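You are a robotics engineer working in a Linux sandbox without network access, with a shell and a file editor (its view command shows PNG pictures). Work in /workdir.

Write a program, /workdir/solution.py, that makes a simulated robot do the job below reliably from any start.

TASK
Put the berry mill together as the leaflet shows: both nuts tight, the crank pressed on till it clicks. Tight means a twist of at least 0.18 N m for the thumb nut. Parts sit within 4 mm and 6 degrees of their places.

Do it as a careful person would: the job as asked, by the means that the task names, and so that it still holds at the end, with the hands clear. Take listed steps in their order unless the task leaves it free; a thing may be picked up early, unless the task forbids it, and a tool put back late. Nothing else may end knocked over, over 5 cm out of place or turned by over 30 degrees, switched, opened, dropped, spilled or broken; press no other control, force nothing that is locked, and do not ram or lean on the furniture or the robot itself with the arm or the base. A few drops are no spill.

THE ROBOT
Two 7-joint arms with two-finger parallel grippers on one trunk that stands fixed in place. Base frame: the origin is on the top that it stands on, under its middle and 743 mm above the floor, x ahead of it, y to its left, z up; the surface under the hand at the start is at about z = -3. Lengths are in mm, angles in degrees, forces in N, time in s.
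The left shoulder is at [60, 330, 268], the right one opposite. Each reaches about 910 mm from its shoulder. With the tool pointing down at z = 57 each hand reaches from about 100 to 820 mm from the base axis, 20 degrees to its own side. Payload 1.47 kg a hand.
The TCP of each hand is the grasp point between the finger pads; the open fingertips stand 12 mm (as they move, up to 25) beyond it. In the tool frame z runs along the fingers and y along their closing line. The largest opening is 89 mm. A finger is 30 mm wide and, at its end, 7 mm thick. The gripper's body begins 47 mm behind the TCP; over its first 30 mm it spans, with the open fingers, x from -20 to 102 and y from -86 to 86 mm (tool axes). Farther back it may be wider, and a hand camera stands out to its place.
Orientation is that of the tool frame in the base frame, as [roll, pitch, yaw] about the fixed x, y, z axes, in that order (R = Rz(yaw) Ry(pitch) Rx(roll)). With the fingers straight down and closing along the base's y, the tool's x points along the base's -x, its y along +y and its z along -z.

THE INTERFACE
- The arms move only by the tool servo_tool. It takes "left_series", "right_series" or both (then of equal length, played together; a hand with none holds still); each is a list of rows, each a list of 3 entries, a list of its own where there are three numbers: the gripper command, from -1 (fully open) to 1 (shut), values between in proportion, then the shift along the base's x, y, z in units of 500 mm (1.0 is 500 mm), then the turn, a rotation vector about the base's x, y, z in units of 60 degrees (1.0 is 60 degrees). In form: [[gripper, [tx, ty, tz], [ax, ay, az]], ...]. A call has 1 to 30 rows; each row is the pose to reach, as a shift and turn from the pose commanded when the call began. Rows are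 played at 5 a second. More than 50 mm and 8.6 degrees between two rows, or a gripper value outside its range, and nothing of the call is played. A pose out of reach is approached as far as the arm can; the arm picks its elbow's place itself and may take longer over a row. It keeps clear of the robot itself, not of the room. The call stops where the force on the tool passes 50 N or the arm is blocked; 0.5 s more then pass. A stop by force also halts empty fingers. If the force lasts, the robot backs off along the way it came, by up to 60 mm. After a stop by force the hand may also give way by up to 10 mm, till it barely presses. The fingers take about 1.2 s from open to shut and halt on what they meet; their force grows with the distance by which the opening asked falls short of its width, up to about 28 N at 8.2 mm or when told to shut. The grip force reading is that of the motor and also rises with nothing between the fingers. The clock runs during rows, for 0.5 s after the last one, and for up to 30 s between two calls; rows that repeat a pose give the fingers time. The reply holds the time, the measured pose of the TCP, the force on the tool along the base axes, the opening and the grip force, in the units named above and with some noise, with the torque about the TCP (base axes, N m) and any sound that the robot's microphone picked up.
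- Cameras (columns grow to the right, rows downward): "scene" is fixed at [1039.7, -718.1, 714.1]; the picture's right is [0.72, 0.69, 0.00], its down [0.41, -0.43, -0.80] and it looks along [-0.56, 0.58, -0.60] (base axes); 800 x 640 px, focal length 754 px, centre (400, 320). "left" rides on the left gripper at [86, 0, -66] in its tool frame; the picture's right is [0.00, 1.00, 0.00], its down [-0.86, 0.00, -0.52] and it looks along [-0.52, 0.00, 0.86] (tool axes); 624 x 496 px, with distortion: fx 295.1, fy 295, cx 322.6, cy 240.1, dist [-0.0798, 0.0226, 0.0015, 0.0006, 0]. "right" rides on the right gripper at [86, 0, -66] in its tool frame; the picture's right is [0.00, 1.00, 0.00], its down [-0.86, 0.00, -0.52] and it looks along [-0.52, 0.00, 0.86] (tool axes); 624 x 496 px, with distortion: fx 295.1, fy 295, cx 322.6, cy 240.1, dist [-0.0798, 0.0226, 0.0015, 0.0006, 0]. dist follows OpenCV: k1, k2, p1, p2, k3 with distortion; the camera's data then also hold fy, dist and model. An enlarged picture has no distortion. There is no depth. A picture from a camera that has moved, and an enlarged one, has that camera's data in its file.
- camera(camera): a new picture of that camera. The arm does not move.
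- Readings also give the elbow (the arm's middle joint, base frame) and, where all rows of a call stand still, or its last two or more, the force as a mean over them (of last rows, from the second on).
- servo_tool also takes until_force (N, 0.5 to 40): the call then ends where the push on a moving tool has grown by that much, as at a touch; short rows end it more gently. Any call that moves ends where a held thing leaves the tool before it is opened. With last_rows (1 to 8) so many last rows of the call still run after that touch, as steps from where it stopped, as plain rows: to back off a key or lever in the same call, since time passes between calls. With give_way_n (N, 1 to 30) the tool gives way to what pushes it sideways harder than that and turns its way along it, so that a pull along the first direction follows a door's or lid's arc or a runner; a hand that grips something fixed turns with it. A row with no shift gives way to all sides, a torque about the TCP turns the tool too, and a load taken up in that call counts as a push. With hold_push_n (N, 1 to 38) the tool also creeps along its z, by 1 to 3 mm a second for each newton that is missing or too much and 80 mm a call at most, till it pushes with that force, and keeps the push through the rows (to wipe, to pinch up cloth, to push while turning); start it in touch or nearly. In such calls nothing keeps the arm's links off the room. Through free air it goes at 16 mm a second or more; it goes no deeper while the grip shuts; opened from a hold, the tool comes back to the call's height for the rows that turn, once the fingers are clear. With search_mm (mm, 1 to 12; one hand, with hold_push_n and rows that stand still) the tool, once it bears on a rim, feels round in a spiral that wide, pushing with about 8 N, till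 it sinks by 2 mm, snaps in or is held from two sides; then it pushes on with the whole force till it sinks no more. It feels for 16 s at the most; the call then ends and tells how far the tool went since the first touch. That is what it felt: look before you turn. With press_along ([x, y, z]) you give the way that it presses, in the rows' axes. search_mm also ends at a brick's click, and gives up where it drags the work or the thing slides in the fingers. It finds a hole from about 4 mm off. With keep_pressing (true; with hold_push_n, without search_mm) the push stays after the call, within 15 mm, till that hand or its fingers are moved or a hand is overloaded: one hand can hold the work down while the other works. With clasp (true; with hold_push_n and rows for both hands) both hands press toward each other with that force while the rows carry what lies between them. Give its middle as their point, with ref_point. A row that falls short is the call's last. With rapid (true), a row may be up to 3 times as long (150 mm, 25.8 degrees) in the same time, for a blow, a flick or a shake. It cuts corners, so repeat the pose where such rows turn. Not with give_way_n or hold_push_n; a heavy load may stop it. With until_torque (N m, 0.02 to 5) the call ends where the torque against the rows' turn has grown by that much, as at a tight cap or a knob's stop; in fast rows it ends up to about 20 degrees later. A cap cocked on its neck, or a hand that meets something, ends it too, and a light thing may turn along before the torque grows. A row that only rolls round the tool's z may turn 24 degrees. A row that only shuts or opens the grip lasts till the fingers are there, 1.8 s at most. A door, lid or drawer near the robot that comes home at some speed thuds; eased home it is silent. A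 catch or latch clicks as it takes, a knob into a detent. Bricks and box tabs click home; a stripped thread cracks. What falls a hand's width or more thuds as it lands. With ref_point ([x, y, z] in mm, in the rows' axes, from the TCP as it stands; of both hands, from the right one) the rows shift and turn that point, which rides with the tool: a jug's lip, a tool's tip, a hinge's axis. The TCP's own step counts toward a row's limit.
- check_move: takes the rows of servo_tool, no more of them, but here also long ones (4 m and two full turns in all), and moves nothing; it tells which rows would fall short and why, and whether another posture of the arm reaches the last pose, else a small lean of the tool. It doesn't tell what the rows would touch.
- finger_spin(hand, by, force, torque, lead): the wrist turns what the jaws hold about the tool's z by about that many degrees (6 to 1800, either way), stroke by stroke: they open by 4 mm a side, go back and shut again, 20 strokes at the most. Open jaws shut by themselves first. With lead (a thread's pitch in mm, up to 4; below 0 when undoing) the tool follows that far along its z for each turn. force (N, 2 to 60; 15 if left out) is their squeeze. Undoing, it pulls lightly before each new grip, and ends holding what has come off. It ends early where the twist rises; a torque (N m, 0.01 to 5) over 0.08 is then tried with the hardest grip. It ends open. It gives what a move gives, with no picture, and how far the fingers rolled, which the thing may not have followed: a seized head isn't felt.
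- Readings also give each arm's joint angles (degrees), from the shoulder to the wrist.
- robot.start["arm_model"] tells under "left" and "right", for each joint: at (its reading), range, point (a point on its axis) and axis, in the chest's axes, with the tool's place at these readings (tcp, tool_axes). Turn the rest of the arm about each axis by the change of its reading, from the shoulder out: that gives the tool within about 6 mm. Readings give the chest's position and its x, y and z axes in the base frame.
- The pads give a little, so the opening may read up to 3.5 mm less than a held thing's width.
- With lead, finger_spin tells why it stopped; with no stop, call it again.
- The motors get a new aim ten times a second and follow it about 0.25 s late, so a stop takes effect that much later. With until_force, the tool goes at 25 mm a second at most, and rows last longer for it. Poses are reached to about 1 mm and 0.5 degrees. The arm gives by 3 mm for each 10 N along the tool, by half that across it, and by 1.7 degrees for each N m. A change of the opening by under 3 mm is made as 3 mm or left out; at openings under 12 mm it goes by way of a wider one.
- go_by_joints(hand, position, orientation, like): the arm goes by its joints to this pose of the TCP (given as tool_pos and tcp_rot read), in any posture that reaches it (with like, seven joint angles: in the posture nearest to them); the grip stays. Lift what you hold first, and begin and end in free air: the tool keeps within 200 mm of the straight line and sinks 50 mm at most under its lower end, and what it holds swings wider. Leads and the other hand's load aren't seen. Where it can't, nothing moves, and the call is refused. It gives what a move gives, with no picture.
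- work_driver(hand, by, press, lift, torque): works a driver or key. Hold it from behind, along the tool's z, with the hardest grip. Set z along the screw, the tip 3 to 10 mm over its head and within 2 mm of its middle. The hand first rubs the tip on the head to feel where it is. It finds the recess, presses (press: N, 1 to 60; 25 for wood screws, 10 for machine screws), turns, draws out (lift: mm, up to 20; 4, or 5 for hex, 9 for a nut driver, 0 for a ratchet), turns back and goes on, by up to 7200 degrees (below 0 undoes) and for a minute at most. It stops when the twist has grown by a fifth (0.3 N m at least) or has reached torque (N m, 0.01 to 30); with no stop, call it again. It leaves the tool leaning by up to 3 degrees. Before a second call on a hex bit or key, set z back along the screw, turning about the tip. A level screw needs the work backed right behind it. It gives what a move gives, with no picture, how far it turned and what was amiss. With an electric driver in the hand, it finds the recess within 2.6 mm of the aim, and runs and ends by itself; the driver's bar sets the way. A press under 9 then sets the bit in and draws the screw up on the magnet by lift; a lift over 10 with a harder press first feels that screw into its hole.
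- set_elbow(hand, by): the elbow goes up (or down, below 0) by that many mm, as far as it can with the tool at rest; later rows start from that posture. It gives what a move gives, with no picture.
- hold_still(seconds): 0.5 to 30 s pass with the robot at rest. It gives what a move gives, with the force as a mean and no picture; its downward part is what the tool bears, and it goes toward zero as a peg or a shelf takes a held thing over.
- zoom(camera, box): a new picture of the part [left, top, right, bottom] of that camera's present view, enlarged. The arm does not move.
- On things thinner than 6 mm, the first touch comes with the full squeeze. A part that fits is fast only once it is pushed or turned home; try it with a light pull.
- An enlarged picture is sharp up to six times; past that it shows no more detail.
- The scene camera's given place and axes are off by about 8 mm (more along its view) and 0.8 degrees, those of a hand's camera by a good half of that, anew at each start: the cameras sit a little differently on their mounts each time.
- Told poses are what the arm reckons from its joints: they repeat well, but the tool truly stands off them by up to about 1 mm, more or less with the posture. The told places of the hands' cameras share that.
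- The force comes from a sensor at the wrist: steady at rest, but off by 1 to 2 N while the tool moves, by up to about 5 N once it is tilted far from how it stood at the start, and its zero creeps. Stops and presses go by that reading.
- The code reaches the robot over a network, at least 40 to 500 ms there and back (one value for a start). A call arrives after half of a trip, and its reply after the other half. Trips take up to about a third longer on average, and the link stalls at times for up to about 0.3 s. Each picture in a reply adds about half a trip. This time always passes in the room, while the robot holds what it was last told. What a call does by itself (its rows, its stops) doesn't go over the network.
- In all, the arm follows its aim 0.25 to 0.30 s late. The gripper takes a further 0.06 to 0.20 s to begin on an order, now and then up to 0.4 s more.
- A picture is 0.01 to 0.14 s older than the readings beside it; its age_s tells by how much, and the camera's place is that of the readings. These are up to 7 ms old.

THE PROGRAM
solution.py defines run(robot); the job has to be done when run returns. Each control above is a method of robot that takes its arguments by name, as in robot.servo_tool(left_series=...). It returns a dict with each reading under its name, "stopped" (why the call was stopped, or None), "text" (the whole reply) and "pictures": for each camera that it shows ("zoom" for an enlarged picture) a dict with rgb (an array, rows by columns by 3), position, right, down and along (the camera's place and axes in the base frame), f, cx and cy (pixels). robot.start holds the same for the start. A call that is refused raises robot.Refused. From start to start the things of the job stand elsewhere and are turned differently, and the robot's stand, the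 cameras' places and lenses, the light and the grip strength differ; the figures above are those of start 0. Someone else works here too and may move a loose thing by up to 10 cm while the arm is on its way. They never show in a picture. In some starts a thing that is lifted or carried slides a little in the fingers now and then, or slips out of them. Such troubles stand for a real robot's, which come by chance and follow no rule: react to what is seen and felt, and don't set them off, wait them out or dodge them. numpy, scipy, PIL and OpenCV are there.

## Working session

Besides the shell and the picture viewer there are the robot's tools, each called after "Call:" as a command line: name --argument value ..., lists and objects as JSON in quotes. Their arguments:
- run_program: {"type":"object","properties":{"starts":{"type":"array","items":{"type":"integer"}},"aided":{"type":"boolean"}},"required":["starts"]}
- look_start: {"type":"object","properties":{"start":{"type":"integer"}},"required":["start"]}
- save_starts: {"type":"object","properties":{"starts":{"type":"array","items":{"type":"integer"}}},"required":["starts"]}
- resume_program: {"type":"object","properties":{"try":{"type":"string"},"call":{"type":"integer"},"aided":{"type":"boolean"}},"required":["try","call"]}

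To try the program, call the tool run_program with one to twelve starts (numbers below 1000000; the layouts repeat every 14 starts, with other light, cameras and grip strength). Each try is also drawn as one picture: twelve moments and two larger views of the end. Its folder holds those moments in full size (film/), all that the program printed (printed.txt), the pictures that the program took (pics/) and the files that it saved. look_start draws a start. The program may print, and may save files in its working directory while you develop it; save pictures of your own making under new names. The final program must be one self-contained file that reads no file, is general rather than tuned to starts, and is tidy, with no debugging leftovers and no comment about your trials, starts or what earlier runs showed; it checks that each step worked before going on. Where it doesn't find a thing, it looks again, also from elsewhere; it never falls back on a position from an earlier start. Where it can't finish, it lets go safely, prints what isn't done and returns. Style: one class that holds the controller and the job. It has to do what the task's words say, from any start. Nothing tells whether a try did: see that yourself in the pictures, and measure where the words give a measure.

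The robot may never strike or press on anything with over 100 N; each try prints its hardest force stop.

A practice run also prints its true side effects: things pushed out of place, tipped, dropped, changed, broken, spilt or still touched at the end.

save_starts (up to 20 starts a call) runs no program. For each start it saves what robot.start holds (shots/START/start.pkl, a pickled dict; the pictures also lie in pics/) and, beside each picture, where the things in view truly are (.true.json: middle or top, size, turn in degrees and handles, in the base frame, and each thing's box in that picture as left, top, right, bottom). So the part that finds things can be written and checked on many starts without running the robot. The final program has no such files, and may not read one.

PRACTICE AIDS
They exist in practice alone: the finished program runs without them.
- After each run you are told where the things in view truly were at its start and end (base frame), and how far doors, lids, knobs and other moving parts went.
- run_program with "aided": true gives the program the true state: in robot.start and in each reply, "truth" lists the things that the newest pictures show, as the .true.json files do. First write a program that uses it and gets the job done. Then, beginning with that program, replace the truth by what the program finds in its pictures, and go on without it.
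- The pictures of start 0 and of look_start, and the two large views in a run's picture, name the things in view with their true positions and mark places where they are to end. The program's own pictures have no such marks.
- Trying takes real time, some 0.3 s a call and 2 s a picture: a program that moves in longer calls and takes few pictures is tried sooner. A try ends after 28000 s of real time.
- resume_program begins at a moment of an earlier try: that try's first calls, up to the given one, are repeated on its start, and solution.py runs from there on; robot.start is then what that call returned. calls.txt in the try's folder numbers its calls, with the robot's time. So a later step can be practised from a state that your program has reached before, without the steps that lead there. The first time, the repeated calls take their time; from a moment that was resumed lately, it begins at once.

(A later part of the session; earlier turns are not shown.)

View /workdir/ends_final.png

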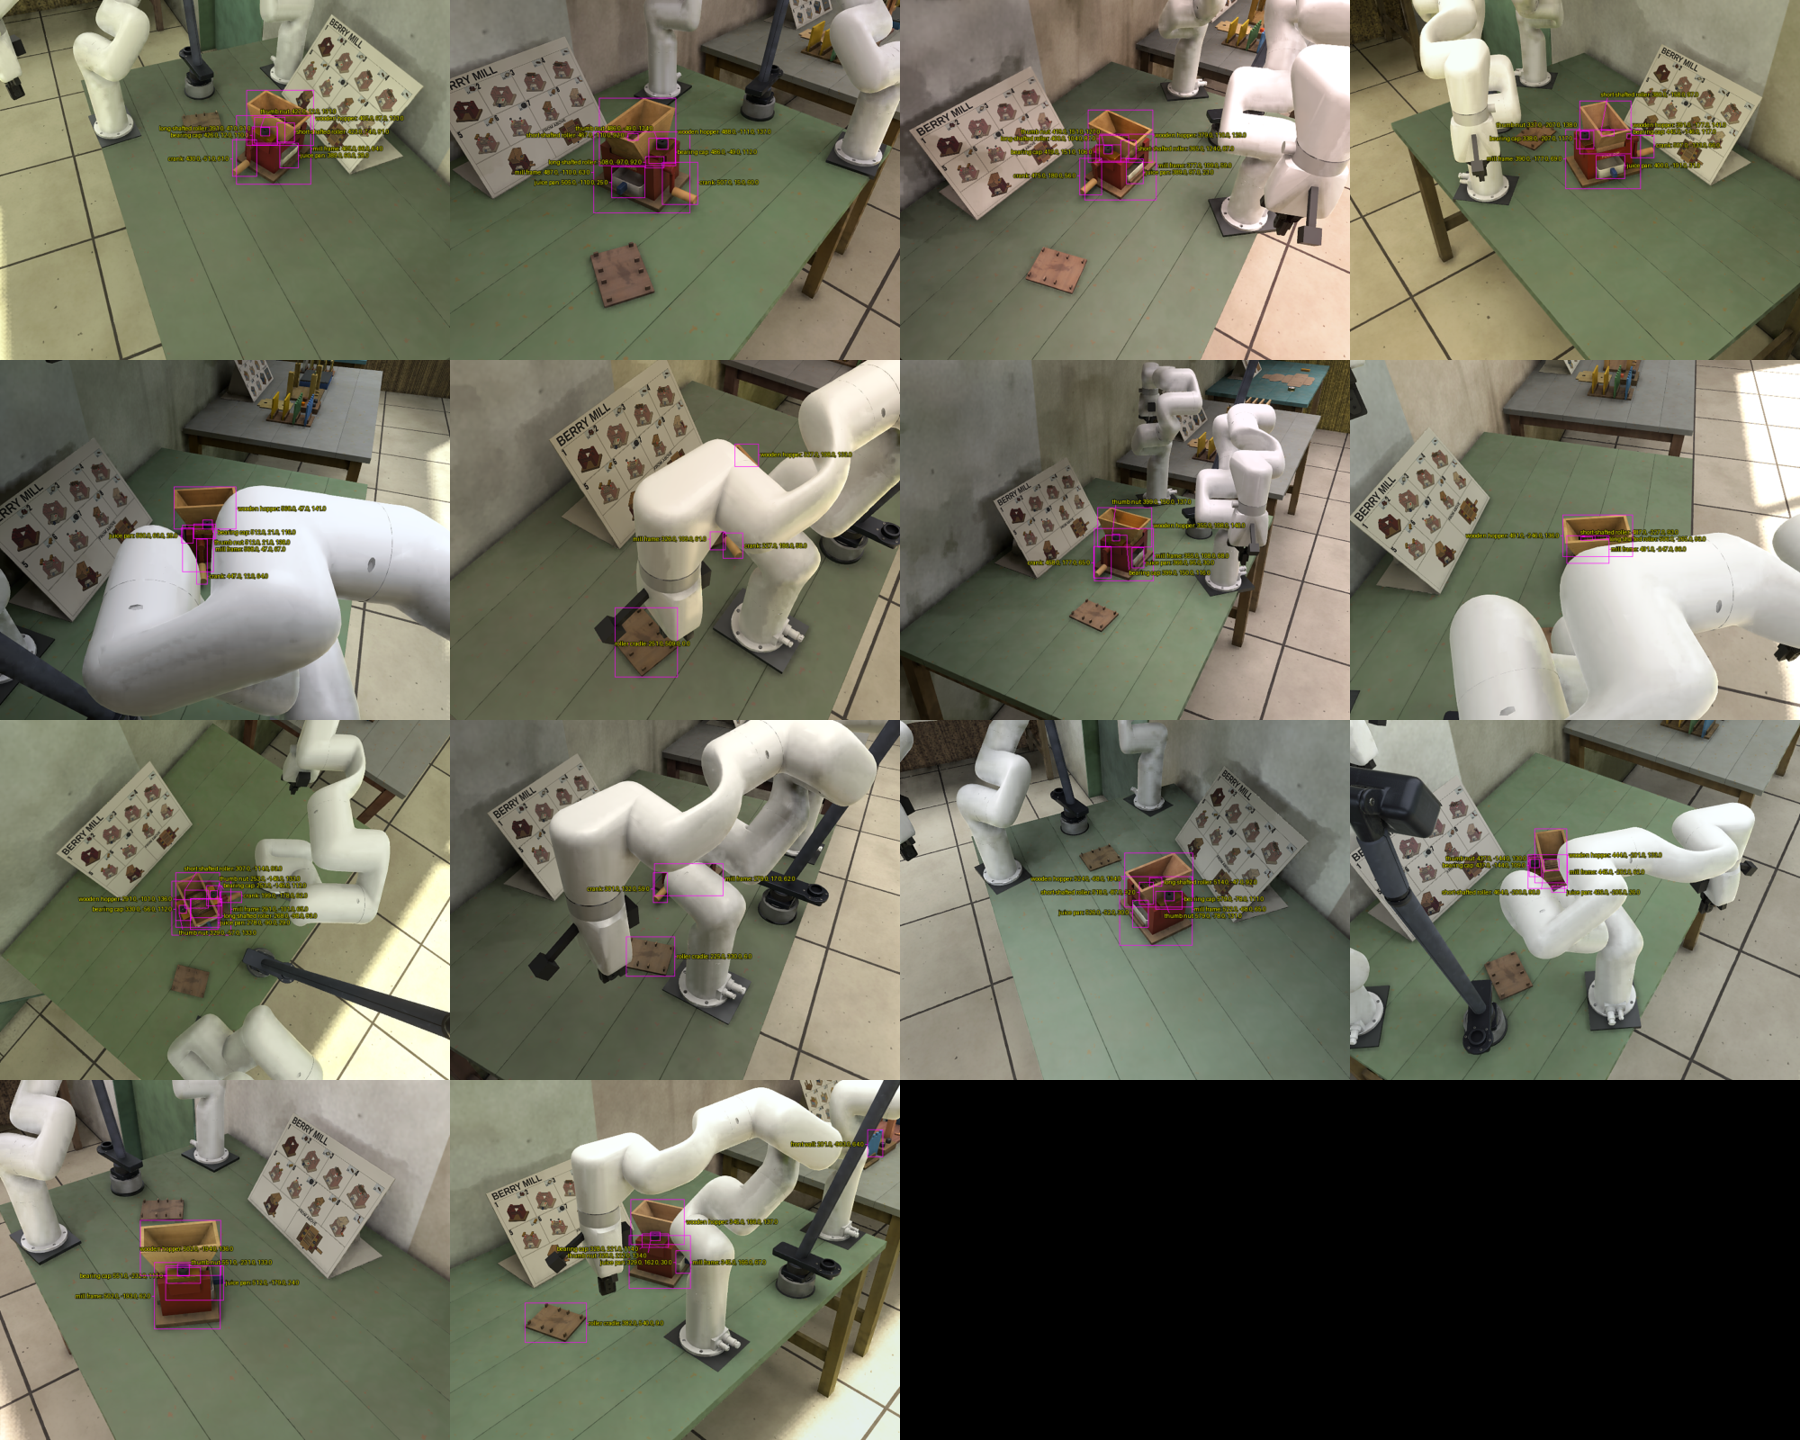

